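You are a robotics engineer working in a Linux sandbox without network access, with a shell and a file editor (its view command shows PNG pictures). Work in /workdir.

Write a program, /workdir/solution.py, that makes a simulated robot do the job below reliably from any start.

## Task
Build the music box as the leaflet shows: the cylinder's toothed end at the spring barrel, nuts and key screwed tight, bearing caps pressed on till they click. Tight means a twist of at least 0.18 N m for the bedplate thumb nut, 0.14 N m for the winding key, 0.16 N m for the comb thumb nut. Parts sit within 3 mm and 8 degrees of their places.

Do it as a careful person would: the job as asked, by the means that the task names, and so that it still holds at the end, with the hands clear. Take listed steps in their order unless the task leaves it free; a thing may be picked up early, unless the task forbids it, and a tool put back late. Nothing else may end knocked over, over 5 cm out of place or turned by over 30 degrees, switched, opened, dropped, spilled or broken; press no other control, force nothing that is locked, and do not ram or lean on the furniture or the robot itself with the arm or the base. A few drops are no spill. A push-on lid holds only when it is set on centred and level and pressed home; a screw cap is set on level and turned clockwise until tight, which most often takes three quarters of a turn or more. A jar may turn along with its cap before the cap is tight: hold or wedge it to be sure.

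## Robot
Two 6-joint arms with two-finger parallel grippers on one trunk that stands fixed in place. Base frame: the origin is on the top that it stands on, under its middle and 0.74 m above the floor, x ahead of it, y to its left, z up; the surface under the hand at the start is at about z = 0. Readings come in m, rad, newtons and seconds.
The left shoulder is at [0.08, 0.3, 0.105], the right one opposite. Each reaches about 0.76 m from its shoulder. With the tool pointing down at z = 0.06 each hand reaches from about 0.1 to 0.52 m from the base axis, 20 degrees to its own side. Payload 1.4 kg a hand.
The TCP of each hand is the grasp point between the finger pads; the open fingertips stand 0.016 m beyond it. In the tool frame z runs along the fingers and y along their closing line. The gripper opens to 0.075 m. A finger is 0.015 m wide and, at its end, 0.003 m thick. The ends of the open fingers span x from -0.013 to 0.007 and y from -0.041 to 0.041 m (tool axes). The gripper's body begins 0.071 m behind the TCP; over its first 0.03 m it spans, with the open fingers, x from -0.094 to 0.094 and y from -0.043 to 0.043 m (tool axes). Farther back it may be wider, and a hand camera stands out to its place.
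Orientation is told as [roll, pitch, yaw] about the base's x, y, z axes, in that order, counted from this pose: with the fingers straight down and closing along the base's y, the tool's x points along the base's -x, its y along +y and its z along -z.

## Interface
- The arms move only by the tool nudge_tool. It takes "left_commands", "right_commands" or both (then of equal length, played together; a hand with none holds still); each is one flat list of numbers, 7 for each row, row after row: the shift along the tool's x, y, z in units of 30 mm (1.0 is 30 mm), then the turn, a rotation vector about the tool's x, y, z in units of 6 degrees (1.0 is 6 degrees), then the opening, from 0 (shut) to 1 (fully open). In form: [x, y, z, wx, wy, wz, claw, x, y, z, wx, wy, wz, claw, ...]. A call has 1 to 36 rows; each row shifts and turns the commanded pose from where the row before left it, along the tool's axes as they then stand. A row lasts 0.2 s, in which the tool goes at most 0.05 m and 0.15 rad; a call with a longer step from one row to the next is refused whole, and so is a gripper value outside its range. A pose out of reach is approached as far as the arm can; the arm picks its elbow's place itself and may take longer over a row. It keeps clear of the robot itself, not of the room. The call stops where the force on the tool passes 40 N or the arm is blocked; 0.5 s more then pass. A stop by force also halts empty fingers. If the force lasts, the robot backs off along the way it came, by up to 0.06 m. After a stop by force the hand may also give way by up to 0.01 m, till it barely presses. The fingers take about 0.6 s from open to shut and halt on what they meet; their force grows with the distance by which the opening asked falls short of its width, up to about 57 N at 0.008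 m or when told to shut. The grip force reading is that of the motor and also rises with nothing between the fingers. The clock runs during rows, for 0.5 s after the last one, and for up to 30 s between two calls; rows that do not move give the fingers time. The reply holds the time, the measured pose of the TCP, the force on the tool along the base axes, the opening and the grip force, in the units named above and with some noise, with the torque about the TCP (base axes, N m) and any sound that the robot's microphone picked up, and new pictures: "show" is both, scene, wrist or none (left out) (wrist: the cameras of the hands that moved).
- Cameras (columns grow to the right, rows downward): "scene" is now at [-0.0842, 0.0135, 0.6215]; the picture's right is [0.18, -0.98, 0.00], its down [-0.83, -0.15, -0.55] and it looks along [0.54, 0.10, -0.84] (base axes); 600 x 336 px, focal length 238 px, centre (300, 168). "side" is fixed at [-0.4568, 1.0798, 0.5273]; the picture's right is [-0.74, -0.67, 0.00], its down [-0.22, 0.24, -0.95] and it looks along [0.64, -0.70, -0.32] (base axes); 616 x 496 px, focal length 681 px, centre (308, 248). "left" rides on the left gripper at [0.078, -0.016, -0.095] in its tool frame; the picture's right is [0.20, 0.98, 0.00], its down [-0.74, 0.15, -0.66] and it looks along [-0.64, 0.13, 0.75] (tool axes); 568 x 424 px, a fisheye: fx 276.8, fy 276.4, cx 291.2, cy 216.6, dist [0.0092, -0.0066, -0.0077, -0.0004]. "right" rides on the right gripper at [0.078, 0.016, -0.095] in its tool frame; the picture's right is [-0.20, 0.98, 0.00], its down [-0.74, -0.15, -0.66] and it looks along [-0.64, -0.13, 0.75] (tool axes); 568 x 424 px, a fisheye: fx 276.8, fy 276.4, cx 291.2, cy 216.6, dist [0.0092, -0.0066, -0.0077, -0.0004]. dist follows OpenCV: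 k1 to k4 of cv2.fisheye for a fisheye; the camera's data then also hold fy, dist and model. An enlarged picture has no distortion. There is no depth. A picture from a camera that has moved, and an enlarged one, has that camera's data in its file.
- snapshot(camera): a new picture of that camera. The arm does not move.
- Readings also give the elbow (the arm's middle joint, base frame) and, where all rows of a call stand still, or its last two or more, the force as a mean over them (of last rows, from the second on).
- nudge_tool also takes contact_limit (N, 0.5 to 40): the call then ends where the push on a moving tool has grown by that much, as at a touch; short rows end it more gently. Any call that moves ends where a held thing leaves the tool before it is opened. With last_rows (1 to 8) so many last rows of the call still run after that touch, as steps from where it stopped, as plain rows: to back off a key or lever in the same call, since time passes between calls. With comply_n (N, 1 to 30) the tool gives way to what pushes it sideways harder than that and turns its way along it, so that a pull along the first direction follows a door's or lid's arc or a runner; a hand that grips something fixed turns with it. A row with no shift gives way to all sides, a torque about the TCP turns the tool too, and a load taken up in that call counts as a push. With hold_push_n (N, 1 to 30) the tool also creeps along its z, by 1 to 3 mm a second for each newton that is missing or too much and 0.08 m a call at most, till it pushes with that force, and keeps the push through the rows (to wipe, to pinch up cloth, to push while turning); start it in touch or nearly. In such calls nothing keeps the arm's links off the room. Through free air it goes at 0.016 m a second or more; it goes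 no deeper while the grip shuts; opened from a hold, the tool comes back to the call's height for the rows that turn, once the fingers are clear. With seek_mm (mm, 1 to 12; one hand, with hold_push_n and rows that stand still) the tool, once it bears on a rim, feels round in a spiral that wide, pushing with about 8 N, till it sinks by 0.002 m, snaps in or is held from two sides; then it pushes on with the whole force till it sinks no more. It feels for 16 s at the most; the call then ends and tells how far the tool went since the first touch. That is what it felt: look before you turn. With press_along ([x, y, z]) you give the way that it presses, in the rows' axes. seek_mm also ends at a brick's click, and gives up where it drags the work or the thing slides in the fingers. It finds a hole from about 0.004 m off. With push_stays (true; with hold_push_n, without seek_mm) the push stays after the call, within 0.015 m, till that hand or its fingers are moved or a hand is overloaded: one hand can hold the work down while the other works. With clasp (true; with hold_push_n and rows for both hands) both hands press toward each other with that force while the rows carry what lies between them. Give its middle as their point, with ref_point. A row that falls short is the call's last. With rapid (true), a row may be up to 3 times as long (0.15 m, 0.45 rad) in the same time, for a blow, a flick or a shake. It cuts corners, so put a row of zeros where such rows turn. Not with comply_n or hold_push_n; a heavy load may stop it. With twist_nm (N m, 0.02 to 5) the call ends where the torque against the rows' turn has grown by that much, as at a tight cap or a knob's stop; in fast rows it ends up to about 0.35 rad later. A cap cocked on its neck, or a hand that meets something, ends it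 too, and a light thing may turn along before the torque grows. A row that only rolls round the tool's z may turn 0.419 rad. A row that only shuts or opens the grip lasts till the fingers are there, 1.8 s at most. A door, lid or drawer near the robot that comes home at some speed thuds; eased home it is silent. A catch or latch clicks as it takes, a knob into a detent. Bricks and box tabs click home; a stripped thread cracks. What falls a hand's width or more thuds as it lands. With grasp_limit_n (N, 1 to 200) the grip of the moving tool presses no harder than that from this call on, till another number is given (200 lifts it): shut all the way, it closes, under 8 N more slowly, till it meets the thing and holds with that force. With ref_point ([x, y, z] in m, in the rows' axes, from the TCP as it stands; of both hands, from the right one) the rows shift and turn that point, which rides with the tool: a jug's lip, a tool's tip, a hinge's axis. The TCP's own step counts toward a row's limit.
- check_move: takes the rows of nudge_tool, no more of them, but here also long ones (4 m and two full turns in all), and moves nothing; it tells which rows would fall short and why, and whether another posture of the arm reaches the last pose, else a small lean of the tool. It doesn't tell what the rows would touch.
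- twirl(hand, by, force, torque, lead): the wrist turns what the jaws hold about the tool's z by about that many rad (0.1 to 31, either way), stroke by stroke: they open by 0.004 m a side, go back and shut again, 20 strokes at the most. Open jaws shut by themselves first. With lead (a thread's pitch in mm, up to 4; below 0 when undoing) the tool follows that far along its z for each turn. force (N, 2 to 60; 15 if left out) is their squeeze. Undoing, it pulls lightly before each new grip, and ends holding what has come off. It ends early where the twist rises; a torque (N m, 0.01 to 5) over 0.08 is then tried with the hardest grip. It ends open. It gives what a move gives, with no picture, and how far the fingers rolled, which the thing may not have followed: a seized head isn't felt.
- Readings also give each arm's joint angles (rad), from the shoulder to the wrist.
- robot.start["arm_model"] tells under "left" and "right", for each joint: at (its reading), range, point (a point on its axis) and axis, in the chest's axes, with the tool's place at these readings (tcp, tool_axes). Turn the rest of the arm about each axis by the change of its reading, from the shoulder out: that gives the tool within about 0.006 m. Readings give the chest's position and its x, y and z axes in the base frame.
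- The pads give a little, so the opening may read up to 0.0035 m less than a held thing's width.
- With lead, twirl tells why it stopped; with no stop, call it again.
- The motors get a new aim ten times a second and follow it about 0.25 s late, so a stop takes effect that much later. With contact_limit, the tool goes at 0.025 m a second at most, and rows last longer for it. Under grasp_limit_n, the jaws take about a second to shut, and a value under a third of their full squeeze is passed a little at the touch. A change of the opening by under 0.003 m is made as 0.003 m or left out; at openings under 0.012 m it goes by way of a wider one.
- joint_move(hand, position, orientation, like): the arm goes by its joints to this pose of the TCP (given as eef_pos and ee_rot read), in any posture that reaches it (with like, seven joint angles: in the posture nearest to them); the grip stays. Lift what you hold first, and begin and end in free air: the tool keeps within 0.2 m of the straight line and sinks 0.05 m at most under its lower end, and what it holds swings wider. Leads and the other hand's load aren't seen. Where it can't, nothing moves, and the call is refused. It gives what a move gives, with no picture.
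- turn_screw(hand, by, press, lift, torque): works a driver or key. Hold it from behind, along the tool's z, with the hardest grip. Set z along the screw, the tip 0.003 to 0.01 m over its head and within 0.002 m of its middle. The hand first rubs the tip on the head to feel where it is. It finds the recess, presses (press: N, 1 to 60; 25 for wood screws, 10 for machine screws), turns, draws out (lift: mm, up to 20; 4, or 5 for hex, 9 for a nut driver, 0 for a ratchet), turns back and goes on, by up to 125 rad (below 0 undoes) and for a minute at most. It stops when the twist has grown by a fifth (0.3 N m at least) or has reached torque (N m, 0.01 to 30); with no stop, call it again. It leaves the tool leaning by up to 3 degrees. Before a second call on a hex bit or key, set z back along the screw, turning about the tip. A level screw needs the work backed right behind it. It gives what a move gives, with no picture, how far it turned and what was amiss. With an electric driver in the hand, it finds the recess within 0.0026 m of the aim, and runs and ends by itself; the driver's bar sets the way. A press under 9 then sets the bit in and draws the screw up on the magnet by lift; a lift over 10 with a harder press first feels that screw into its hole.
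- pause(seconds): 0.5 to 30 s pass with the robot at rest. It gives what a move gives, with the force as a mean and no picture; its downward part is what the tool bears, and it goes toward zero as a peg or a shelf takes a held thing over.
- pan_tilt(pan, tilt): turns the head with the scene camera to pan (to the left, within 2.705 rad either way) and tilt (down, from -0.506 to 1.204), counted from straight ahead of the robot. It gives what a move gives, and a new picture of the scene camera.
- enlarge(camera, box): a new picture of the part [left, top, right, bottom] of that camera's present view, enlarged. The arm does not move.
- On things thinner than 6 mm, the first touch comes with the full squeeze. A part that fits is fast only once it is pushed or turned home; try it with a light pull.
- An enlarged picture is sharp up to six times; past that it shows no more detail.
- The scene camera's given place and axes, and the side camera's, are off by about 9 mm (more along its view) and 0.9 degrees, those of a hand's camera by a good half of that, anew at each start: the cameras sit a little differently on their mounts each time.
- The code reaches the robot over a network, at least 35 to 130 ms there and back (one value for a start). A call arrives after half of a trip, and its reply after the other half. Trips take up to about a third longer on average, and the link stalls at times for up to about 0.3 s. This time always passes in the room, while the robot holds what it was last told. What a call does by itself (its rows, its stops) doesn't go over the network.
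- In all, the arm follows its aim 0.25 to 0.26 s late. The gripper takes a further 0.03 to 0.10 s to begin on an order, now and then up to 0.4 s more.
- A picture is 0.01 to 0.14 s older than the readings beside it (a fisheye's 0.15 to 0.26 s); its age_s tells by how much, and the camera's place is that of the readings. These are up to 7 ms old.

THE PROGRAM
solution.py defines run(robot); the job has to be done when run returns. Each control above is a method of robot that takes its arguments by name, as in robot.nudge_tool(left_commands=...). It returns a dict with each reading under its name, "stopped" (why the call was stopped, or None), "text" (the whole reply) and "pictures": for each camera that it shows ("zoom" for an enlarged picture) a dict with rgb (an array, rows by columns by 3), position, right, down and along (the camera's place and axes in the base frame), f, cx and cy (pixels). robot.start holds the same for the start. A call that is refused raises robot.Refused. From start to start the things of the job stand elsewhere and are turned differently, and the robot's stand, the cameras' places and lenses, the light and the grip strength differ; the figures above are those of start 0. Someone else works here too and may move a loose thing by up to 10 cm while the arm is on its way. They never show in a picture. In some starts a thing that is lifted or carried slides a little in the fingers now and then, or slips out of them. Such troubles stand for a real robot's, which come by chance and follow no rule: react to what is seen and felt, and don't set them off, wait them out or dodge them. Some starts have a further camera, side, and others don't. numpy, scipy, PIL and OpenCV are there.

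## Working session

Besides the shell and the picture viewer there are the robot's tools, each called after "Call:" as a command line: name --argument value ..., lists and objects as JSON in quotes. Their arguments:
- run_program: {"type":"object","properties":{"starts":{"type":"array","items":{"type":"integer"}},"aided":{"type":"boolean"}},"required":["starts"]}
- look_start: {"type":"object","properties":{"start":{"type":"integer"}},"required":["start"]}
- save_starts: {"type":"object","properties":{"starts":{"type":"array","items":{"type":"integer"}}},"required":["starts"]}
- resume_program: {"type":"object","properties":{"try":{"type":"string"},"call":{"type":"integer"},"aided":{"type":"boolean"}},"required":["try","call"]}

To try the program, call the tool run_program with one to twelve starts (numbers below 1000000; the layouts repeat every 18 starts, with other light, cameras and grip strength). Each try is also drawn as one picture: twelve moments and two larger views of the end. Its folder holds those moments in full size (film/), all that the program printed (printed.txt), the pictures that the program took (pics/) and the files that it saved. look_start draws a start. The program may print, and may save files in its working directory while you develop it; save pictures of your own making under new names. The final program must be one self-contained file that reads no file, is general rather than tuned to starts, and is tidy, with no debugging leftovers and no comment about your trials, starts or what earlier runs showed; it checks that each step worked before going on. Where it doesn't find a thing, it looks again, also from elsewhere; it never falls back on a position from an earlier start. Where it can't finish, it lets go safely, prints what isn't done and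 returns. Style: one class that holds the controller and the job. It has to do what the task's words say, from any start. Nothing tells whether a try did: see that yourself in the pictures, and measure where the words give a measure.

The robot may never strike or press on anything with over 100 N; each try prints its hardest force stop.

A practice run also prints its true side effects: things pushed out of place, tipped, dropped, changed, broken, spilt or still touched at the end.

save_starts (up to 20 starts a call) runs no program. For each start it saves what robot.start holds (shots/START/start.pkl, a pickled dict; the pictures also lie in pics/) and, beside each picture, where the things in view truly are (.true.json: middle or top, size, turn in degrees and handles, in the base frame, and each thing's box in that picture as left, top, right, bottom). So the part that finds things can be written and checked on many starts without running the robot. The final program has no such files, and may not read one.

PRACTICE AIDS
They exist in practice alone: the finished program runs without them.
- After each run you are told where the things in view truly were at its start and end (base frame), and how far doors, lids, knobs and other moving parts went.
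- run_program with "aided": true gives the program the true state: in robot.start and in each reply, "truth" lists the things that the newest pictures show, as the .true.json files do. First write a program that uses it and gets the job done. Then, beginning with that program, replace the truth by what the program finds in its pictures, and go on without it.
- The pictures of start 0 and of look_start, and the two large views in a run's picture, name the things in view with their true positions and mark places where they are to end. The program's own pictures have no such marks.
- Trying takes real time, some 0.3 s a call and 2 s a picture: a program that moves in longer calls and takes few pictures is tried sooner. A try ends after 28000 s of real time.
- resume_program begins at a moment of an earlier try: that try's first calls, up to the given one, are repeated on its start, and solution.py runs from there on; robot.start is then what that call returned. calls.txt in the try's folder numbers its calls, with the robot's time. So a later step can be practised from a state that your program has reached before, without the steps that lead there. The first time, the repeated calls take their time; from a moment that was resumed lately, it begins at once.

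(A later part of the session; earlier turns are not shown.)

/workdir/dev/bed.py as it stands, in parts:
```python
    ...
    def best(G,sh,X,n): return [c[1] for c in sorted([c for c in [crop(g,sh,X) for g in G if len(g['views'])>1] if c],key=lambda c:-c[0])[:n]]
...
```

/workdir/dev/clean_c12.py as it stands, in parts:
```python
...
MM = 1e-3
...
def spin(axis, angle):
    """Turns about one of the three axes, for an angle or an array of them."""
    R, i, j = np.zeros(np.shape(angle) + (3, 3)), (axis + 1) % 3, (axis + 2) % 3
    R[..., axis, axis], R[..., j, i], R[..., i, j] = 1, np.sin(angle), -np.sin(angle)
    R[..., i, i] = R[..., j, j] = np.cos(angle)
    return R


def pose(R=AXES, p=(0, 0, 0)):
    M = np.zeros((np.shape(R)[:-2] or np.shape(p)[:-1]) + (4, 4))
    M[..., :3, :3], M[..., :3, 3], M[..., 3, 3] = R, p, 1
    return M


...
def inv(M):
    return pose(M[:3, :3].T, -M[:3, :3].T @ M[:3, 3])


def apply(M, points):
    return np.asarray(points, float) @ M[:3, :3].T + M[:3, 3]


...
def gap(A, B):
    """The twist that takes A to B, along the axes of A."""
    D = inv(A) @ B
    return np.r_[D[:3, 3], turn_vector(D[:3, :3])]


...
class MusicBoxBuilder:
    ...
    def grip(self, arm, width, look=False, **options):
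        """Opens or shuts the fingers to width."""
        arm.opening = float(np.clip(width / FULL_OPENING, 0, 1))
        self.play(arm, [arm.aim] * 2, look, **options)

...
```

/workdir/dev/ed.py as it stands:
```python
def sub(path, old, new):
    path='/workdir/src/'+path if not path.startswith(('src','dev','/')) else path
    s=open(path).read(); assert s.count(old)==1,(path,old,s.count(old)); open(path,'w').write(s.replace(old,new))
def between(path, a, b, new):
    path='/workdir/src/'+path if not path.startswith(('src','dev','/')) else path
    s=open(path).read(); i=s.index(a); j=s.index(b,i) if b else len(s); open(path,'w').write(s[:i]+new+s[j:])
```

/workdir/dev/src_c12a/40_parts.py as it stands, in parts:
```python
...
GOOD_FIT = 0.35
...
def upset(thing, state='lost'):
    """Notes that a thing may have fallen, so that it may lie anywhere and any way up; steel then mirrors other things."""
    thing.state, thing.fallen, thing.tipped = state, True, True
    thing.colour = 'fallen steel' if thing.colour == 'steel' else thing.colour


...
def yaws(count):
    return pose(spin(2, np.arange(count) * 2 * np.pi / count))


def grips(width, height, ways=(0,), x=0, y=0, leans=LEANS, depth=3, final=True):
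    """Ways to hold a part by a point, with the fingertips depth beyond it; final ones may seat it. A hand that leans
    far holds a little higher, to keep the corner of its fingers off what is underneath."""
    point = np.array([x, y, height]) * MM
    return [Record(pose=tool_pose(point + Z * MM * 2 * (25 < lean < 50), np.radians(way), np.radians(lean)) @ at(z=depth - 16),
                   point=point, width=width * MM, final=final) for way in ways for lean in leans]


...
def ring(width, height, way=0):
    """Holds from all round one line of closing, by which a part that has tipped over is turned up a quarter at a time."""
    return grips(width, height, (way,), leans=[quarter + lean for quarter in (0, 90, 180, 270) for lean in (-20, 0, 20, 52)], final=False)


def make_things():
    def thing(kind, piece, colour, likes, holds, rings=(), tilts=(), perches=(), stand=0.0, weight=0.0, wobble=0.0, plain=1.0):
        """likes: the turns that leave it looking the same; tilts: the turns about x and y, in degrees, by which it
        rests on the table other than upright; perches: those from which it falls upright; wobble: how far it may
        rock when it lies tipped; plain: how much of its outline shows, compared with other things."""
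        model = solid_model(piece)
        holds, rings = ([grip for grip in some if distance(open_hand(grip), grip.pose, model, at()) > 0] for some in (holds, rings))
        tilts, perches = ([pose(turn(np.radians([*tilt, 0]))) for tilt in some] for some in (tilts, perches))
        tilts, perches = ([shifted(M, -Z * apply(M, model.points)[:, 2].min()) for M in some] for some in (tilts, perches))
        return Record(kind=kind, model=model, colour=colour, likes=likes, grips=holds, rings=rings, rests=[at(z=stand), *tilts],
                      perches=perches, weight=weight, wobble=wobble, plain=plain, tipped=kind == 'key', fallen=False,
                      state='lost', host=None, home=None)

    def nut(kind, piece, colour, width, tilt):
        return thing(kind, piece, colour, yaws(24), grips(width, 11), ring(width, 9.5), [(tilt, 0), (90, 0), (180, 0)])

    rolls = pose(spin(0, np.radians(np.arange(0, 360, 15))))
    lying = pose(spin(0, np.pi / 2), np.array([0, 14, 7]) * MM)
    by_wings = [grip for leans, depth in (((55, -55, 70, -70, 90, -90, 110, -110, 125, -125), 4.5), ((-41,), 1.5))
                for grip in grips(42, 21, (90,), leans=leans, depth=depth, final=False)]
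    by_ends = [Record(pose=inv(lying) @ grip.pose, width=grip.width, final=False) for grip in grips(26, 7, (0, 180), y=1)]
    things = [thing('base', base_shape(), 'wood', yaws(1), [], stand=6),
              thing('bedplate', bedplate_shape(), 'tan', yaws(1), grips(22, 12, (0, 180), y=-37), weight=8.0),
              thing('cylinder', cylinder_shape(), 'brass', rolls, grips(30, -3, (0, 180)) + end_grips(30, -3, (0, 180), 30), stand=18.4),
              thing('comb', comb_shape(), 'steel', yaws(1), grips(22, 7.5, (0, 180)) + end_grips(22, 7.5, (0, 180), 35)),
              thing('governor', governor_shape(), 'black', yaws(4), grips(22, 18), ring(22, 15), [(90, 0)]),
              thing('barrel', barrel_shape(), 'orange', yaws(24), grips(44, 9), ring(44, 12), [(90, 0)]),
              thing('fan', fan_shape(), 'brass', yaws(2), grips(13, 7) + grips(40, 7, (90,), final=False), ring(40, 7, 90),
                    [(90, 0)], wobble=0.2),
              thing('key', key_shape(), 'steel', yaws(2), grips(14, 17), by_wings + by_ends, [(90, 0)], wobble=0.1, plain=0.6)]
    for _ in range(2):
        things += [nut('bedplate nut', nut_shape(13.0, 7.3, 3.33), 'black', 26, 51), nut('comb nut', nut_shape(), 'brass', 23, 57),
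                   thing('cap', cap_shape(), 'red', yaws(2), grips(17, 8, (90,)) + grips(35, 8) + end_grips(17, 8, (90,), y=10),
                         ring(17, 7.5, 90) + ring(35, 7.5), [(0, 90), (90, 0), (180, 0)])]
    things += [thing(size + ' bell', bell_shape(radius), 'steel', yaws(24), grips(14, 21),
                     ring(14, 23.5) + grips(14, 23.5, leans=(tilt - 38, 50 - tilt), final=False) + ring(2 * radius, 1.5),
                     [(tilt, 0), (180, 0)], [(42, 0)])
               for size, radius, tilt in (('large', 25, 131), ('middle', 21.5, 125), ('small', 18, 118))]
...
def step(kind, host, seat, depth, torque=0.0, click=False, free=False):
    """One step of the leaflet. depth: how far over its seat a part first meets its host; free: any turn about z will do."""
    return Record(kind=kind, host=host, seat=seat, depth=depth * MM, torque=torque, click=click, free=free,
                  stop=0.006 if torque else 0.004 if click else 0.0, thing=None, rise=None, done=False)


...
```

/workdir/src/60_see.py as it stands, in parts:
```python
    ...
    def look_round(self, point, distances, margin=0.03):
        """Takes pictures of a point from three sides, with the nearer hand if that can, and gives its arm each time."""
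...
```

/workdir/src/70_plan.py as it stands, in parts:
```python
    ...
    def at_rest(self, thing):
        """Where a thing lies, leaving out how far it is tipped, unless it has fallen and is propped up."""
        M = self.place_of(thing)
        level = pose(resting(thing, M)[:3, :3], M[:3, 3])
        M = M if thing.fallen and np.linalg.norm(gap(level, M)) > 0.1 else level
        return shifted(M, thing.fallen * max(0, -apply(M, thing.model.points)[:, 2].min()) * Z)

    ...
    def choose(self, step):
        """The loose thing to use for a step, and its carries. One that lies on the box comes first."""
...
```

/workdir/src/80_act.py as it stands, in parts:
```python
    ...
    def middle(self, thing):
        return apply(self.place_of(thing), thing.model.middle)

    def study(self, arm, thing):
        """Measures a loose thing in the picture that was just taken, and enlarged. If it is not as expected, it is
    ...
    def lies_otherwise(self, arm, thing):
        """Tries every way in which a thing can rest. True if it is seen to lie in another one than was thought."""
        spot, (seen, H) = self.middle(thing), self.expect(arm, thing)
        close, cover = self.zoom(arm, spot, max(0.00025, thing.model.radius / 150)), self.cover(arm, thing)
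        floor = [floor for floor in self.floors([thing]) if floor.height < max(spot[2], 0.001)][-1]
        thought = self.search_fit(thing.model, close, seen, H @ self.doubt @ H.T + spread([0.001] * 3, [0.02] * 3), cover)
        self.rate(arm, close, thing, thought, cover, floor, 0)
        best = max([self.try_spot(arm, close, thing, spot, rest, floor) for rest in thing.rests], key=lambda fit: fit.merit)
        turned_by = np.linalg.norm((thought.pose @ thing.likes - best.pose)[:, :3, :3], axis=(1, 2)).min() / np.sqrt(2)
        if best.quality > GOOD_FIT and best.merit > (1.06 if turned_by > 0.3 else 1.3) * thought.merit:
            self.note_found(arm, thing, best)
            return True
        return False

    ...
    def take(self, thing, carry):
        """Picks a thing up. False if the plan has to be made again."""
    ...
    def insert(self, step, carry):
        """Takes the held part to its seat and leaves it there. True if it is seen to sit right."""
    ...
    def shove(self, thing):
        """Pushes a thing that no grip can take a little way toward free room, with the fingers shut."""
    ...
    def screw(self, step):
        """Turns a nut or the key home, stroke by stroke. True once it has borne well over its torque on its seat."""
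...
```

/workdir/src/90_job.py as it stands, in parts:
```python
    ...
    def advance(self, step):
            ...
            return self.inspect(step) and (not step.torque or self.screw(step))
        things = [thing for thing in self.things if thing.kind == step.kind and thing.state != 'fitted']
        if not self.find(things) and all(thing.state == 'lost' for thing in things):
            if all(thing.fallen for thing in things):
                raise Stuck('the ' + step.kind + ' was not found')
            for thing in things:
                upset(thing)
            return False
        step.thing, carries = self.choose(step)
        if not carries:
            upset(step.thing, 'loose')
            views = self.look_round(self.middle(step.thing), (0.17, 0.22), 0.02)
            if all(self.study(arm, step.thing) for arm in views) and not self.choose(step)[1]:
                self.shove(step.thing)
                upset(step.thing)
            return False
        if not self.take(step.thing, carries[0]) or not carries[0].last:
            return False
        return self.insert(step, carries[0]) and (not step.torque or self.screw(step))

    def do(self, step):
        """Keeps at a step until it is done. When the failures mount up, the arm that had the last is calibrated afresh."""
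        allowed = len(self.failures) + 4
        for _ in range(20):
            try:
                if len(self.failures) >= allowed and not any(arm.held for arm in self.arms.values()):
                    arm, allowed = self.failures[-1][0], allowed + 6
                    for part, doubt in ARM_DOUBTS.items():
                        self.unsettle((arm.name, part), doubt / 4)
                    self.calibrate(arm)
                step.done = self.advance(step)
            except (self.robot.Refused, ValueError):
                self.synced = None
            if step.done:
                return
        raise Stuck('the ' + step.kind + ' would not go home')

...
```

```bash
cd /workdir; cat src/00_head.py src/10_geo.py src/20_shapes.py src/30_vision.py
```

```text
"""Builds the music box with two arms.

Every part is found by fitting its outline to the pictures. The same fits feed one Kalman filter that learns how the
arms and cameras differ from their readings. A planner chooses hand, grip and lean for each part, and sets the part
down in between where one grip cannot do. Each step is checked by eye and by feel, and repeated if it did not take.

Lengths are in m, except in the models, which are drawn in mm. A pose is a 4 x 4 matrix.
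"""
import functools
import heapq
import itertools
from types import SimpleNamespace as Record

import cv2
import numpy as np
from scipy.optimize import linear_sum_assignment
from scipy.spatial import ConvexHull
from scipy.spatial.transform import Rotation

# ---------------------------------------------------------------------------------------------------- poses

X, Y, Z = AXES = np.eye(3)
MM = 1e-3
DOWN = np.diag([-1.0, 1.0, -1.0])


def turn(vector):
    return cv2.Rodrigues(np.asarray(vector, float))[0]


def turn_vector(R):
    return Rotation.from_matrix(R).as_rotvec()


def spin(axis, angle):
    """Turns about one of the three axes, for an angle or an array of them."""
    R, i, j = np.zeros(np.shape(angle) + (3, 3)), (axis + 1) % 3, (axis + 2) % 3
    R[..., axis, axis], R[..., j, i], R[..., i, j] = 1, np.sin(angle), -np.sin(angle)
    R[..., i, i] = R[..., j, j] = np.cos(angle)
    return R


def pose(R=AXES, p=(0, 0, 0)):
    M = np.zeros((np.shape(R)[:-2] or np.shape(p)[:-1]) + (4, 4))
    M[..., :3, :3], M[..., :3, 3], M[..., 3, 3] = R, p, 1
    return M


def at(x=0, y=0, z=0, yaw=0.0):
    """A pose from a place in mm and a turn about z."""
    return pose(turn(Z * yaw), np.array([x, y, z]) * MM)


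def inv(M):
    return pose(M[:3, :3].T, -M[:3, :3].T @ M[:3, 3])


def apply(M, points):
    return np.asarray(points, float) @ M[:3, :3].T + M[:3, 3]


def shifted(M, step):
    return pose(M[..., :3, :3], M[..., :3, 3] + step)


def nudged(M, twist):
    """M shifted and turned along its own axes."""
    return M @ pose(turn(twist[3:]), twist[:3])


def gap(A, B):
    """The twist that takes A to B, along the axes of A."""
    D = inv(A) @ B
    return np.r_[D[:3, 3], turn_vector(D[:3, :3])]


def adjoint(M):
    """Carries a twist from the frame M into the frame that M is given in."""
    R, out = M[:3, :3], np.zeros((6, 6))
    out[:3, :3] = out[3:, 3:] = R
    out[:3, 3:] = np.cross(M[:3, 3], R.T).T
    return out


def unit(v):
    return v / (np.linalg.norm(v, axis=-1, keepdims=True) + 1e-12)


def heading(angle):
    return np.array([np.cos(angle), np.sin(angle), 0.0])


def spread(*sigmas):
    return np.diag(np.square(np.hstack(sigmas)))


# ---------------------------------------------------------------------------------------------------- arms

SIDE = {'left': 1, 'right': -1}
WRIST_TO_TCP = np.array([0.044, 0.0, 0.1663])
HAND_BALLS = np.array([(77, -20, -113, 23), (-78, 0, -87, 39), (-9, 32, -9, 25), (-9, -32, -9, 25), (-65, 37, -59, 31),
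                       (-65, -37, -59, 31), (-5, 51, -58, 18), (-5, -51, -58, 18)]) * MM
JOINT_LOW = np.array([-2.5, -1.53, 0.45, -1.53, -1.53, -2.05])
JOINT_HIGH = np.array([2.5, 2.05, 3.05, 1.53, 1.53, 2.05])


def arm_foot(hand):
    return np.array([0.06, 0.3 * SIDE[hand], 0.0])


def forward(hand, q):
    """The tool's pose, a point on each joint's axis, and those axes; for one set of angles or a stack of them."""
    q = np.moveaxis(q, -1, 0)
    swing = spin(2, q[0])
    foot = arm_foot(hand) + 0 * swing[..., 0]
    shoulder = foot + swing @ [0.02, 0, 0.105]
    elbow = shoulder + swing @ spin(1, q[1]) @ [0, 0, 0.264]
    knuckle = elbow + swing @ spin(1, q[1] + q[2] - np.pi / 2) @ [0.245, 0, 0.06]
    pitched = swing @ spin(1, q[1] + q[2] + q[3] - np.pi)
    wrist = knuckle - 0.074 * pitched[..., 2]
    tilted = pitched @ spin(0, q[4])
    R = tilted @ spin(2, q[5]) @ DOWN
    axes = [swing[..., 2], swing[..., 1], swing[..., 1], swing[..., 1], pitched[..., 0], tilted[..., 2]]
    return pose(R, wrist + R @ WRIST_TO_TCP), np.stack([foot, shoulder, elbow, knuckle, wrist, wrist], -2), np.stack(axes, -2)


def jacobian(hand, q):
    """The tool's twist, along its own axes, for a turn of each joint."""
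    G, points, axes = forward(hand, q)
    return np.vstack([(np.cross(axes, G[:3, 3] - points) @ G[:3, :3]).T, (axes @ G[:3, :3]).T])


def inverse(hand, G):
    """The joint angles for one tool pose or a stack of them; nan where it is out of reach."""
    R = G[..., :3, :3]
    wrist = G[..., :3, 3] - R @ WRIST_TO_TCP - arm_foot(hand)
    swing = np.arctan2(wrist[..., 1], wrist[..., 0])
    M, c, s = R @ DOWN, np.cos(swing)[..., None], np.sin(swing)[..., None]
    out, across = c * M[..., 0, :] + s * M[..., 1, :], c * M[..., 1, :] - s * M[..., 0, :]
    pitch = np.arctan2(out[..., 2], M[..., 2, 2])
    x = np.hypot(wrist[..., 0], wrist[..., 1]) + 0.074 * np.sin(pitch) - 0.02
    z = wrist[..., 2] + 0.074 * np.cos(pitch) - 0.105
    upper, fore = 0.264, np.hypot(0.245, 0.06)
    cosine = (x * x + z * z - upper ** 2 - fore ** 2) / (2 * upper * fore)
    bend = np.arccos(np.where(np.abs(cosine) <= 1, cosine, np.nan))
    lift = np.arctan2(x, z) - np.arctan2(fore * np.sin(bend), upper + fore * np.cos(bend))
    elbow = bend + np.arctan2(0.06, 0.245)
    return np.stack([swing, lift, elbow, pitch + np.pi - lift - elbow, np.arcsin(np.clip(-across[..., 2], -1, 1)),
                     np.arctan2(across[..., 0], across[..., 1])], -1)


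def joint_room(q):
    """How far the joints are from their limits; below zero where they are past them."""
    return np.nan_to_num(np.minimum(q - JOINT_LOW, JOINT_HIGH - q), nan=-1.0).min(-1)


def comfort(hand, q):
    """The room to the joints' limits, but less for a stretched arm and for a hand near its own upper arm or foot."""
    G, points, _ = forward(hand, np.nan_to_num(q))
    balls = HAND_BALLS[:, :3] * [1, SIDE[hand], 1] @ np.swapaxes(G[..., :3, :3], -1, -2) + G[..., None, :3, 3]
    room = np.fmin(joint_room(q), 0.3 * (q[..., 2] - JOINT_LOW[2]))
    foot, shoulder, elbow = (points[..., k, None, :] for k in range(3))
    for start, end, radius in ((shoulder, elbow, 0.041), (foot + 0.063 * Z, foot + 0.104 * Z, 0.048),
                               (foot + [0, -0.07, 0.041], foot + [0, 0.07, 0.041], 0.038)):
        along = np.clip(((balls - start) * (end - start)).sum(-1) / np.square(end - start).sum(-1), 0, 1)
        apart = np.linalg.norm(balls - start - (end - start) * along[..., None], axis=-1) - HAND_BALLS[:, 3] - radius
        room = np.minimum(room, 6 * apart.min(-1))
    return room


def tool_pose(place, yaw, lean=0.0):
    """Fingers down with the camera behind them as seen along yaw; lean tips them toward yaw."""
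    return pose(turn(Z * yaw) @ turn(-Y * lean) @ DOWN, place)


def read_pose(reply, hand):
    return pose(Rotation.from_euler('xyz', reply[hand + '_ee_rot']).as_matrix() @ DOWN, reply[hand + '_eef_pos'])


def read_joints(reply, hand):
    """The joint angles that best agree with both the joints' and the tool's readings."""
    a, side, weights = reply[hand + '_joint angles'], SIDE[hand], np.repeat([10.0, 1.0], 3)
    q = np.array([-side * a[0], a[1], a[3], a[4], side * (a[5] - np.pi / 2), side * a[6]])
    J = jacobian(hand, q) * weights[:, None]
    return q + np.linalg.solve(J.T @ J + np.eye(6), J.T @ (weights * gap(forward(hand, q)[0], read_pose(reply, hand))))
# ---------------------------------------------------------------------------------------------------- shapes
# A shape has convex solids, as rows of planes, and samples along its edges. A sample holds its place, its direction,
# the normals of its two faces, the radius of its rounding, its weights as an outline and as a crease, and how much
# brightness counts beside colour. A sample on a turned surface has no faces: it holds its place on the axis, the axis,
# the slope of the surface and the radius, and finds its own place for each view.


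def shape(edges=(), solids=()):
    return Record(edges=np.vstack([np.zeros((0, 16)), *edges]), solids=list(solids))


def join(*pieces):
    return shape([piece.edges for piece in pieces], [solid for piece in pieces for solid in piece.solids])


def placed(piece, M):
    edges, R, p = piece.edges.copy(), M[:3, :3], M[:3, 3]
    faced = edges[:, 6:9].any(1)
    edges[:, 0:3], edges[:, 3:6] = apply(M, edges[:, 0:3]), edges[:, 3:6] @ R.T
    edges[faced, 6:12] = (edges[faced, 6:12].reshape(-1, 3) @ R.T).reshape(-1, 6)
    return shape([edges], [np.c_[s[:, :3] @ R.T, s[:, 3] + s[:, :3] @ R.T @ p] for s in piece.solids])


def samples(points, along, face, other_face, rounding, outline, crease, luma=1.0):
    columns = [points * MM, along, face, other_face, np.multiply(rounding, MM), outline, crease, luma]
    return np.hstack([np.broadcast_to(c, (len(points), k)) for c, k in zip(columns, (3, 3, 3, 3, 1, 1, 1, 1))])


def hull(points):
    planes = np.unique(ConvexHull(np.array(points) * MM).equations.round(6), axis=0)
    return shape(solids=[planes * [1, 1, 1, -1]])


def line(start, end, face, other_face, outline=1.0, crease=0.0, rounding=0.0, count=6):
    start, end = np.array(start, float), np.array(end, float)
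    points = start + np.outer((np.arange(count) + 0.5) / count, end - start)
    return shape([samples(points, unit(end - start), unit(np.array(face)), unit(np.array(other_face)),
                          rounding, outline, crease)])


def box(low, high, counts=(0, 0, 0), rounding=0.0, outline=1.0, crease=0.0, foot=1.0):
    low, high = np.array(low, float), np.array(high, float)
    middle, half = (low + high) / 2, (high - low) / 2 - rounding
    pieces = [shape(solids=[np.c_[np.vstack([AXES, -AXES]), (np.r_[high, -low] - 0.3 * rounding) * MM]])]
    for a, first, second in itertools.product(range(3), (1, -1), (1, -1)):
        face, other_face = first * AXES[(a + 1) % 3], second * AXES[(a + 2) % 3]
        centre, reach = middle + (face + other_face) * half, AXES[a] * half
        weight = outline * (foot if (face + other_face)[2] < 0 else 1.0)
        if counts[a]:
            pieces.append(line(centre - reach, centre + reach, face, other_face, weight, crease, rounding, counts[a]))
    return join(*pieces)


def rim(radius, z, count=24, rounding=0.0, outline=1.0, crease=1.0, up=1, hole=False):
    """The round edge of a face that looks up or down."""
    out = np.array([heading(a) for a in (np.arange(count) + 0.5) * 2 * np.pi / count])
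    side = -1 if hole else 1
    points = out * (radius - side * rounding) + Z * (z - up * rounding)
    return shape([samples(points, np.cross(Z, out), Z * up, out * side, rounding, outline, crease)])


def lathe(*profile):
    """The round edges of a turned part. Its profile runs from the underside out, up and in again; each point is a
    radius, a height, and, for an edge, its weights as an outline and as a crease."""
    edges = []
    for before, (radius, z, outline, crease), after in zip(profile, profile[1:], profile[2:]):
        count = int(8.5 + 2 * radius)
        out = np.array([heading(a) for a in (np.arange(count) + 0.5) * 2 * np.pi / count])
        faces = [unit(out * (b[1] - a[1]) - Z * (b[0] - a[0])) for a, b in ((before, (radius, z)), ((radius, z), after))]
        if outline or crease:
            edges.append(samples(out * radius + Z * z, np.cross(Z, out), *faces, 0, outline, crease))
    return shape(edges)


def turned(profile, count=4, outline=1.0, luma=1.0):
    """A convex solid of revolution about z from its (radius, z) profile, listed upward."""
    edges = []
    for ((r0, z0), (r1, z1)), side in itertools.product(zip(profile, profile[1:]), (1, -1)):
        share = (np.arange(count) + 0.5) / max(count, 1)
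        edges.append(samples(np.outer(z0 + (z1 - z0) * share, Z), Z, 0, [(r0 - r1) / (z1 - z0), side, 0],
                             (r0 + (r1 - r0) * share)[:, None], outline, 0, luma))
    ring = [heading(a) for a in np.arange(10) * np.pi / 5]
    return shape(edges, hull([r * out + Z * z for r, z in profile for out in ring]).solids)


def rod(radius, z0, z1, count=4, outline=1.0, luma=1.0):
    return turned([(radius, z0), (radius, z1)], count, outline, luma)


def outline_of(piece, eye):
    """Where the samples lie as seen from eye, their directions, their outward normals and their weights."""
    E = piece.edges
    points, along, face, other_face = E[:, 0:3].copy(), E[:, 3:6].copy(), E[:, 6:9], E[:, 9:12]
    sight = eye - points
    view = unit(sight)
    front, other_front = (face * view).sum(1) > 0, (other_face * view).sum(1) > 0
    across = np.cross(along, view)
    normal = unit(across) * np.where(((face + other_face) * across).sum(1) < 0, -1, 1)[:, None]
    crease = front & other_front
    normal[crease] = unit(face + other_face)[crease]
    weight = np.where(crease, E[:, 14], E[:, 13]) * (front | other_front) * (np.linalg.norm(across, axis=1) > 0.2)
    smooth = ~face.any(1)
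    points[~smooth] += normal[~smooth] * E[~smooth, 12:13]
    axis, slope, side, radius = along[smooth], E[smooth, 9], E[smooth, 10], E[smooth, 12]
    rise = (sight[smooth] * axis).sum(1)
    flat = sight[smooth] - axis * rise[:, None]
    cosine = np.clip((radius - slope * rise) / (np.linalg.norm(flat, axis=1) + 1e-9), -1, 1)
    sine = side * np.sqrt(1 - cosine ** 2)
    out = unit(flat) * cosine[:, None] + np.cross(axis, unit(flat)) * sine[:, None]
    points[smooth] += out * radius[:, None]
    normal[smooth] = unit(out + axis * slope[:, None])
    along[smooth] = unit(np.cross(normal[smooth], eye - points[smooth]))
    weight[smooth] = E[smooth, 13] * (np.abs(cosine) < 0.995)
    return points, along, normal, weight


def hidden(solids, points, eye, margin):
    """Which points have a solid, grown by margin, between them and the eye."""
    out, sight = np.zeros(len(points), bool), eye - points
    for solid in solids:
        rate = sight @ solid[:, :3].T
        share = (solid[:, 3] + margin - points @ solid[:, :3].T) / np.where(np.abs(rate) < 1e-12, 1e-12, rate)
        out |= np.where(rate < 0, share, 0).max(1).clip(0, None) < np.where(rate < 0, 1, share).min(1).clip(None, 1)
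    return out


def tops(solids, points):
    """How high the solids reach over or under each point; 0 where there is none."""
    out = np.zeros(len(points))
    for solid in solids:
        rate = np.where(np.abs(solid[:, 2]) < 1e-9, 1e-9, solid[:, 2])
        heights = (solid[:, 3] - points[:, :2] @ solid[:, :2].T) / rate
        high, low = heights[:, rate > 0].min(1), heights[:, rate < 0].max(1)
        out = np.maximum(out, high * (high > low))
    return out


def clearance(solids, points):
    """About how far each point lies outside the solids."""
    out = np.full(points.shape[:-1], 1.0)
    for solid in solids:
        out = np.minimum(out, (points @ solid[:, :3].T - solid[:, 3]).max(-1))
    return out


# ---------------------------------------------------------------------------------------------------- pictures


def camera_pose(picture):
    U, _, V = np.linalg.svd(np.c_[picture['right'], picture['down'], picture['along']])
    return pose(U @ V, picture['position'])


def make_view(picture):
    lab = cv2.cvtColor(np.asarray(picture['rgb'], np.float32) / 255, cv2.COLOR_RGB2Lab)
    return Record(rgb=picture['rgb'], lab=cv2.GaussianBlur(lab * np.float32([1, 1.5, 1]), (0, 0), 0.8),
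                  focus=np.array([picture['f'], picture.get('fy', picture['f'])]),
                  centre=np.array([picture['cx'], picture['cy']]), size=np.array(lab.shape[1::-1]),
                  bend=picture['dist'] if picture.get('model') == 'fisheye' else None, slopes={},
                  tones=None, likeness={})


def fisheye_gain(view, angle):
    return np.polyval([*view.bend[::-1], 1.0], angle * angle)


def project(view, points):
    """Pixels of points that are given in the camera's frame."""
    if view.bend is None:
        return view.centre + view.focus * points[..., :2] / np.maximum(points[..., 2:], 1e-6)
    radius = np.linalg.norm(points[..., :2], axis=-1, keepdims=True) + 1e-12
    angle = np.arctan2(radius, points[..., 2:])
    return view.centre + view.focus * points[..., :2] * angle * fisheye_gain(view, angle) / radius


def rays(view, pixels):
    flat = (pixels - view.centre) / view.focus
    radius = np.linalg.norm(flat, axis=-1, keepdims=True) + 1e-12
    angle = np.arctan(radius) if view.bend is None else radius
    for _ in range(0 if view.bend is None else 6):
        angle = radius / fisheye_gain(view, angle)
    return np.concatenate([flat / radius * np.sin(angle), np.cos(angle)], -1)


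def in_picture(view, points, border=5):
    pixels = project(view, points)
    inside = (pixels > border).all(-1) & (pixels < view.size - border).all(-1) & (points[..., 2] > 0.02)
    return inside if view.bend is None else inside & (np.linalg.norm(pixels - view.centre, axis=-1) < 275 - border)


def visible_edges(piece, M, view, cover=()):
    """The samples that show of a shape at M; M and the covering solids are given in the camera's frame."""
    eye = inv(M)[:3, 3]
    points, along, normal, weight = outline_of(piece, eye)
    keep = np.flatnonzero((weight > 0) & in_picture(view, apply(M, points)))
    keep = keep[~hidden(piece.solids, points[keep], eye, -0.0003)]
    keep = keep[~hidden(cover, apply(M, points[keep]), np.zeros(3), 0.001)]
    seen = apply(M, points[keep])
    pixels = project(view, seen)
    rate = np.stack([(project(view, seen + M[:3, k] * 1e-5) - pixels) * 1e5 for k in range(3)], -1)
    across = unit(np.einsum('nij,nj->ni', rate, along[keep]))[:, ::-1] * [-1, 1]
    gain = np.einsum('ni,nij->nj', across, rate)
    sign = np.where((gain * normal[keep]).sum(1) < 0, -1, 1)[:, None]
    return Record(index=keep, points=points[keep], pixels=pixels, across=across * sign, gain=gain * sign,
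                  weight=weight[keep], luma=piece.edges[keep, 15])


def pick_colours(image, pixels):
    flat = (pixels.reshape(len(pixels), -1, 2) - 0.5).clip(-1e4, 1e4).astype(np.float32)
    values = cv2.remap(image, flat, None, cv2.INTER_LINEAR, borderMode=cv2.BORDER_REPLICATE)
    return values.reshape(pixels.shape[:-1] + image.shape[2:])


def match_edges(view, edges, reach, likely=0.0, leeway=1e3):
    """How far across each sample the picture has an edge, within reach pixels, and how clear that edge is.
    Edges count for less the more they lie beyond leeway from the likely offset."""
    steps = np.arange(-reach - 2, reach + 3)
    along = edges.across[:, ::-1] * [1, -1]
    strips = pick_colours(view.lab, edges.pixels[:, None, None] + edges.across[:, None, None] * steps[:, None]
                          + along[:, None, None] * np.array([-1.5, 0, 1.5])[:, None, None])
    strips[..., 0] *= edges.luma[:, None, None]
    mean = strips.mean(1)
    slope = np.linalg.norm(mean[:, 2:] - mean[:, :-2], axis=-1) / 2
    grain = np.linalg.norm(strips[:, 2, 2:-2] - strips[:, 0, 2:-2], axis=-1) / 3
    middle = slope[:, 1:-1]
    peaks = (middle >= slope[:, :-2]) & (middle > slope[:, 2:]) & (middle > 1.5 * grain) & (middle > 0.7)
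    clear = peaks * middle / (middle + 4) * np.exp(-0.5 * ((steps[2:-2, None] - likely) / leeway).T ** 4)
    best, row = (clear * np.exp(-0.5 * (steps[2:-2] / (0.9 * reach)) ** 2)).argmax(1), np.arange(len(clear))
    before, peak, after = slope[row, best], slope[row, best + 1], slope[row, best + 2]
    fine = np.clip(0.5 * (before - after) / np.minimum(before - 2 * peak + after, -1e-6), -0.5, 0.5)
    return steps[2:-2][best] + fine, clear[row, best]


def pixel_doubt(edges, doubt):
    """How each sample moves across the picture for a twist of the shape, and how far it may be off."""
    J = np.c_[edges.gain, np.cross(edges.points, edges.gain)]
    return J, np.sqrt(np.einsum('ni,ij,nj->n', J, doubt, J))


def fit_pose(piece, views, expected, doubt, cover=(), start=None, reaches=(10, 6, 4, 3, 2, 2)):
    """Fits a shape's pose in the camera's frame to its edges in the views, of which the last is the finest;
    doubt is the covariance of expected."""
    M, prior = expected if start is None else start, np.linalg.inv(doubt)
    for widest in reaches:
        found, away, step = [], gap(expected, M), np.zeros(6)
        for view in views:
            edges, reach = visible_edges(piece, M, view, cover), widest if view is views[-1] else 2
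            if len(edges.weight):
                J, sigma = pixel_doubt(edges, doubt)
                found.append(np.c_[J, *match_edges(view, edges, reach, -J @ away, 3 * sigma + 1), edges.weight, reach + 0 * sigma])
        if not found:
            return Record(pose=M, share=0.0, count=0.0, surprise=0.0)
        J, (offset, clear, weight, reach) = np.vstack(found)[:, :6], np.vstack(found)[:, 6:].T
        for scale in (1.0, 0.6, 0.4, 0.3):
            trust = weight * clear / (1 + ((offset - J @ step) / np.maximum(scale * reach, 0.6)) ** 2) ** 2
            trust /= np.maximum(1.0, reach / 3) ** 2
            information = J.T @ (J * trust[:, None])
            step = np.linalg.solve(information + prior, J.T @ (trust * offset) - prior @ away)
        M, left = nudged(M, step), offset - J @ step
    share = (weight * (clear > 0.15) * (np.abs(left) < 1.2)).sum() / weight.sum()
    return Record(pose=M, share=share, count=weight.sum(), surprise=np.sqrt((away + step) @ prior @ (away + step)),
                  information=information, pull=J.T @ (trust * left))


def edge_strengths(view, blur):
    """For eight directions, how much of an edge each pixel is."""
    if blur not in view.slopes:
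        soft = cv2.GaussianBlur(view.lab, (0, 0), blur)
        dx, dy = (cv2.Sobel(soft, -1, *order, scale=blur / 8) for order in ((1, 0), (0, 1)))
        xx, xy, yy = (dx * dx).sum(-1), (dx * dy).sum(-1), (dy * dy).sum(-1)
        slopes = np.array([np.sqrt(np.abs(c * c * xx + 2 * c * s * xy + s * s * yy), dtype=np.float32)
                           for c, s, _ in map(heading, np.arange(8) * np.pi / 8)])
        slopes = np.maximum(slopes - np.roll(slopes, 4, 0), 0)
        view.slopes[blur] = slopes / (slopes + 4)
    return view.slopes[blur]


def slide_search(piece, M, view, reach, cover=(), blur=2.0):
    """Slides the outline over the picture by up to reach pixels; gives the best score and the pose that goes with it."""
    edges = visible_edges(piece, M, view, cover)
    if len(edges.weight) < 4:
        return 0.0, M
    steps = np.arange(-int(reach / blur), int(reach / blur) + 1) * blur
    way = np.round(np.arctan2(edges.across[:, 1], edges.across[:, 0]) * 8 / np.pi).astype(int) % 8
    u, v = ((edges.pixels[:, k, None] + steps).astype(int).clip(0, view.size[k] - 1) for k in (0, 1))
    score = np.einsum('n,nij->ij', edges.weight / edges.weight.sum(),
                      edge_strengths(view, blur)[way[:, None, None], v[:, :, None], u[:, None, :]])
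    row, column = np.unravel_index(score.argmax(), score.shape)
    middle = apply(M, edges.points.mean(0))
    aim = rays(view, project(view, middle) + [steps[column], steps[row]])
    return score[row, column], pose(turn(np.cross(unit(middle), aim))) @ M
```

```bash
cd /workdir; rm -rf dev/src_c13a; cp -r src dev/src_c13a; cd dev && python3 - <<'E'
from ed import *
sub('80_act.py', """        if best.quality > GOOD_FIT and best.merit > (1.06 if turned_by > 0.3 else 1.3) * thought.merit:
""", """        moved_by = np.linalg.norm(apply(thought.pose, thing.model.middle) - apply(best.pose, thing.model.middle))
        lead = 1.06 if turned_by > 0.3 else 1.3 if turned_by > 0.15 or moved_by > 0.004 else np.inf
        if best.quality > GOOD_FIT and best.merit / lead > thought.merit:
""")
sub('70_plan.py', "np.linalg.norm(gap(level, M)) > 0.1 else level", "np.linalg.norm(gap(level, M)) > 0.1 + 2 * thing.wobble else level")
sub('40_parts.py', """def make_things():
""", '''def by_ends(length, height):
    """Holds by the two ends of a turned part that lies on its side, with its axis at height."""
    lying = pose(spin(0, np.pi / 2), np.array([0, length / 2, height]) * MM)
    return [Record(pose=inv(lying) @ grip.pose, width=grip.width, final=False) for grip in grips(length, height, (0, 180))]


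def make_things():
''')
sub('40_parts.py', """    lying = pose(spin(0, np.pi / 2), np.array([0, 14, 7]) * MM)
    by_wings""", "    by_wings")
sub('40_parts.py', """    by_ends = [Record(pose=inv(lying) @ grip.pose, width=grip.width, final=False) for grip in grips(26, 7, (0, 180), y=1)]
""", "")
sub('40_parts.py', "by_wings + by_ends, ", "by_wings + by_ends(26, 7), ")
sub('40_parts.py', """        return thing(kind, piece, colour, yaws(24), grips(width, 11), ring(width, 9.5), [(tilt, 0), (90, 0), (180, 0)])""",
"""        return thing(kind, piece, colour, yaws(24), grips(width, 11), ring(width, 9.5) + by_ends(18, width / 2),
                     [(tilt, 0), (90, 0), (180, 0)])""")
sub('40_parts.py', "state='lost', host=None, home=None)", "state='lost', host=None, home=None, tries=0)")
between('90_job.py', "        step.thing, carries = self.choose(step)\n", "    def do(self, step):", '''        step.thing, carries = self.choose(step)
        step.thing.tries += 1
        if not carries or step.thing.tries % 4 == 0:
            self.rethink(step)
            return False
        if not self.take(step.thing, carries[0]):
            return False
        step.thing.tries = 0
        return carries[0].last and self.insert(step, carries[0]) and (not step.torque or self.screw(step))

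    def rethink(self, step):
        """Looks anew at a thing that cannot be taken up. If it lies as was thought, it is pushed to a better place."""
        thing = step.thing
        upset(thing, 'loose')
        views = self.look_round(self.middle(thing), (0.17, 0.22), 0.02)
        if all(self.study(arm, thing) for arm in views) and (thing.tries % 8 == 0 or not self.choose(step)[1]):
            self.shove(thing)
            upset(thing)

''')
E
cat ed.py; cd ..; sed -n 14,60p src/90_job.py; python3 dev/build.py x_full; python3 -W ignore dev/brief.py 050_start2716 | tail -30
```

```text
def sub(path, old, new):
    path='/workdir/src/'+path if not path.startswith(('src','dev','/')) else path
    s=open(path).read(); assert s.count(old)==1,(path,old,s.count(old)); open(path,'w').write(s.replace(old,new))
def between(path, a, b, new):
    path='/workdir/src/'+path if not path.startswith(('src','dev','/')) else path
    s=open(path).read(); i=s.index(a); j=s.index(b,i) if b else len(s); open(path,'w').write(s[:i]+new+s[j:])

    def advance(self, step):
        """Makes the next move toward a step, from whatever state the last one has left. True once the step is done."""
        for arm in self.arms.values():
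            if arm.held:
                self.play(arm, [], look=True)
                if self.see_held(arm) or arm.held:
                    self.set_down(arm, step)
                else:
                    self.scan(arm)
        if self.box_astray:
            self.find_box()
            return False
        if step.thing and step.thing.state == 'fitted':
            return self.inspect(step) and (not step.torque or self.screw(step))
        things = [thing for thing in self.things if thing.kind == step.kind and thing.state != 'fitted']
        if not self.find(things) and all(thing.state == 'lost' for thing in things):
            if all(thing.fallen for thing in things):
                raise Stuck('the ' + step.kind + ' was not found')
            for thing in things:
                upset(thing)
            return False
        step.thing, carries = self.choose(step)
        step.thing.tries += 1
        if not carries or step.thing.tries % 4 == 0:
            self.rethink(step)
            return False
        if not self.take(step.thing, carries[0]):
            return False
        step.thing.tries = 0
        return carries[0].last and self.insert(step, carries[0]) and (not step.torque or self.screw(step))

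    def rethink(self, step):
        """Looks anew at a thing that cannot be taken up. If it lies as was thought, it is pushed to a better place."""
        thing = step.thing
        upset(thing, 'loose')
        views = self.look_round(self.middle(thing), (0.17, 0.22), 0.02)
        if all(self.study(arm, thing) for arm in views) and (thing.tries % 8 == 0 or not self.choose(step)[1]):
            self.shove(thing)
            upset(thing)

    def do(self, step):
        """Keeps at a step until it is done. When the failures mount up, the arm that had the last is calibrated afresh."""
        allowed = len(self.failures) + 4
        for _ in range(20):
            try:
                if len(self.failures) >= allowed and not any(arm.held for arm in self.arms.values()):
050_start2716 3189s 
    0 bedplate@98 83s: DROP@113 FAIL:insert@115 found:l0.75,z2.65,up1.@116 found:l0.90,z2.64,up1.@118 FAIL:take@118 found:l0.83,z3.8,up0.99@120 FAIL:take@120
    1 bedplate nut@147 95s: DROP@159 HEARD:thud@160 FAIL:insert@161 found:l0.69,z0.9,up1.@169 miss:bedplate_nut:0.04@173 found:l0.64,z0.9,up1.@181 found:l0.73,z0.9,up1.@181 FAIL:take@181 DROP@195 FAIL:insert@197 HEARD:thud@198 found:l0.55,z1.08,up0.64@205
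    2 bedplate nut@230 444s: found:r0.44,z1.22,up0.35@234 FAIL:take@234 found:r0.39,z1.3,up0.@236 FAIL:take@236 miss:bedplate_nut:0.36@239 found:r0.62,z1.17,up0.24@247 SHOVE0@248 found:r0.54,z2.07,up0.21@281 found:r0.36,z1.31,up-0.@283 FAIL:take@283 miss:bedplate_nut:0.31@286 found:r0.52,z1.24,up0.15@294 ..44
    3 cylinder@605 82s: DROP@617 FAIL:insert@619 found:l0.54,z3.13,up0.97@634 found:l0.35,z1.09,up0.63@634
    4 cap@661 94s: DROP@676 FAIL:insert@678 found:l0.85,z0.72,up-1.@687 DROP@699 FAIL:insert@701 found:l0.61,z0.84,up-0.@714 found:l0.91,z0.73,up1.@716 FAIL:take@716
    5 cap@746 116s: relay@760 DROP@762 found:l0.79,z0.72,up1.@800 DROP@814 FAIL:insert@816 found:l0.86,z0.72,up1.@829
    6 comb@860 184s: DROP@872 FAIL:insert@874 found:l0.87,z0.6,up1.@884 DROP@899 FAIL:insert@901 found:l0.64,z0.6,up1.@912 relay@939
    7 comb nut@979 187s: DROP@991 FAIL:insert@993 found:l0.65,z0.9,up-1.@1002 DROP@1016 HEARD:thud@1017 FAIL:insert@1018 found:l0.49,z0.9,up-1.@1022 miss:comb_nut:0.00@1027 found:r0.54,z0.9,up-1.@1042 found:r0.48,z1.24,up0.41@1042 FAIL:take@1042 found:l0.69,z1.17,up-0.@1046 ..14
    8 comb nut@1115 207s: relay@1132 DROP@1134 found:s0.64,z0.9,up-1.@1143 relay@1159 DROP@1161 found:s0.66,z0.9,up-1.@1170 relay@1184 relay@1208
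    9 governor@1250 158s: DROP@1265 FAIL:insert@1267 found:l0.58,z1.1,up-0.@1276 reach@1277 FAIL:take@1279 reach@1282 FAIL:take@1283 relay@1298 DROP@1300 found:s0.57,z1.1,up-0.@1309 relay@1324
    10 barrel@1361 105s: DROP@1373 FAIL:insert@1375 found:l0.72,z1.2,up1.@1382 DROP@1395 FAIL:insert@1397 found:l0.86,z1.19,up1.@1400 catch@1424
    11 fan@1442 105s: DROP@1457 FAIL:insert@1459 found:r0.65,z0.7,up1.@1470 DROP@1488 FAIL:insert@1490 found:l0.59,z0.7,up1.@1497
    12 key@1526 403s: FAIL:take@1528 SHOVE0@1528 found:l0.41,z2.07,up1.@1591 SHOVE0@1600 found:l0.58,z2.07,up0.68@1640 miss:key:0.31@1643 found:l0.56,z1.3,up1.@1650 FAIL:take@1650 found:r0.40,z2.59,up0.74@1692 found:r0.42,z3.77,up0.9@1694 FAIL:take@1694 miss:key:0.20@1697 ..38
    13 large bell@2007 537s: DROP@2022 FAIL:insert@2024 found:l0.54,z1.04,up0.02@2032 found:l0.51,z1.39,up-0.66@2273 reach@2276 FAIL:take@2278 reach@2279 FAIL:take@2281 reach@2282 FAIL:take@2284 miss:large_bell:0.26@2287 miss:large_bell:0.29@2289 ..40
    14 middle bell@2488 106s: DROP@2500 FAIL:insert@2502 found:l0.66,z1.3,up1.@2505 miss:middle_bell:0.92@2511 found:l0.62,z1.3,up1.@2518 FAIL:take@2518 DROP@2535 FAIL:insert@2537 found:l0.66,z1.3,up1.@2543
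    15 small bell@2573 166s: DROP@2585 FAIL:insert@2587 found:l0.63,z1.3,up1.@2592 DROP@2610 FAIL:insert@2612 found:l0.41,z1.2,up-0.47@2618 relay@2642
```

```bash
cd /workdir; ls runs/050_start2716 | head -40; grep -n "@152[0-9]\|^152[0-9]\| 152[0-9] " runs/050_start2716/printed.txt | cut -c1-260 | head -40; sed -n 1,80p dev/x_full.py
```

```text
calls.txt
film
film.png
log.pkl
p0009_scene.png
p0010_zoom.png
p0011_zoom.png
p0012_zoom.png
p0013_zoom.png
p0014_zoom.png
p0015_zoom.png
p0016_zoom.png
p0017_zoom.png
p0018_zoom.png
p0019_zoom.png
p0020_zoom.png
p0021_zoom.png
p0022_scene.png
p0023_zoom.png
p0025_left.png
p0026_zoom.png
p0027_zoom.png
p0028_zoom.png
p0029_zoom.png
p0030_zoom.png
p0031_zoom.png
p0032_zoom.png
p0033_zoom.png
p0034_zoom.png
p0035_zoom.png
p0036_zoom.png
p0037_zoom.png
p0038_zoom.png
p0039_zoom.png
p0040_zoom.png
p0041_zoom.png
p0042_zoom.png
p0043_left.png
p0044_zoom.png
p0045_zoom.png
def run(robot):
    s = Dev(robot)
    try: s.build()
    except Exception:
        import traceback; note('CRASH', traceback.format_exc()); raise
    finally: s.save('end')
```

```bash
cd /workdir; ls runs/050_start2716 | grep -v "^p[0-9]" ; head -c 600 runs/050_start2716/printed.txt; grep -n "key" runs/050_start2716/printed.txt | head -20 | cut -c1-250; cat dev/still.py | head -40; cat dev/h5.py
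```

```text
calls.txt
film
film.png
log.pkl
pics
printed.txt
solution.py
start.pkl
state_1115.pkl
state_1250.pkl
state_1361.pkl
state_1442.pkl
state_147.pkl
state_1526.pkl
state_2007.pkl
state_230.pkl
state_2488.pkl
state_2573.pkl
state_2681.pkl
state_605.pkl
state_661.pkl
state_746.pkl
state_860.pkl
state_979.pkl
state_98.pkl
trace.txt
The music box is built.
"""exec'd helper: Still(run).at(n) -> (eye, view) with the builder frozen as logged at call n"""
exec(open('/workdir/dev/replay.py').read())
import io
class Unp(pickle.Unpickler): pass
class Still(MusicBoxBuilder):
    def __init__(s,run):
        s.dir=sorted(glob.glob('/workdir/runs/%s*'%run))[0]; s.log={e['n']:e for e in pickle.load(open(s.dir+'/log.pkl','rb'))}
        super().__init__(Record(start=pickle.load(open(s.dir+'/start.pkl','rb'))))
        st=pickle.load(open(max(glob.glob(s.dir+'/state_*.pkl'),key=os.path.getmtime),'rb'))
        s.table_colour,s.table_map,s.leaflet=st['table_colour'],st['table_map'],st['leaflet']
    def pic(s,e,c): p=dict(e['pics'][c]); p['rgb']=cv2.imread(s.dir+'/'+p['file'])[...,::-1].copy(); return make_view(p)
    def at(s,n):
        e=s.e=s.log[n]; c=list(e['pics'])[0]; name=e['kw']['camera'] if c=='zoom' else c
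        s.reading=s.log[max(j for j in s.log if j<=n and 'left_eef_pos' in s.log[j])]
        for a in s.arms.values(): a.q=read_joints(s.reading,a.name)
        for t in s.things:
            t.state,t.M=e['things'].get(t.name,('lost',None))
        eye=s.head if name=='scene' else s.arms[name]
        k=max(j for j in s.log if j<=n and name in s.log[j]['pics']); eye.view=s.pic(s.log[k],name)
        return eye,s.pic(e,c)
    def camera(s,eye): return s.e['cam'][eye.name]
    def mount(s,arm): return s.e['mount'][arm.name]
    def tool(s,arm,q=None): return s.e['tool'][arm.name]
    def place_of(s,t): return t.M
def crop(view,piece,M,size=200):
    px=project(view,apply(M,piece.points)); w=int(np.ptp(px,axis=0).max()*1.5); sc=size/w
    return draw(view,[(piece,M)],sc=sc,crop=size)
exec(open('/workdir/dev/still.py').read())
for run,n,kind in (('050_start2710',1169,'comb'),('050_start2712',1552,'fan'),('050_start2712',1554,'fan'),('050_start2717',522,'cylinder')):
    s=Still(run); th=s.first(kind); upset(th,'loose')
    while 'zoom' not in s.log[n]['pics']: n-=1
    eye,v=s.at(n); M=th.M; seen=inv(s.camera(eye))@M; spot=s.middle(th); cover=s.cover(eye,th)
    floor=[f for f in s.floors([th]) if f.height<max(spot[2],0.001)][-1]
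    t=s.search_fit(th.model,v,seen,spread([0.002]*3,[0.03]*3),cover); s.rate(eye,v,th,t,cover,floor,0)
    print(run,n,kind,'thought q %.2f share %.2f n %d merit %.1f'%(t.quality,t.share,t.count,t.merit),'tilt',gap(pose(resting(th,M)[:3,:3],M[:3,3]),M).round(2),floor.height)
    for rest in th.rests:
        b=s.try_spot(eye,v,th,spot,rest,floor); tb=np.linalg.norm((t.pose@th.likes-b.pose)[:,:3,:3],axis=(1,2)).min()/np.sqrt(2)
        print('   best q %.2f share %.2f n %d merit %.1f turned %.2f shift %.1f rough %.2f'%(b.quality,b.share,b.count,b.merit,tb,1e3*np.linalg.norm(apply(t.pose,th.model.middle)-apply(b.pose,th.model.middle)),b.rough))
```

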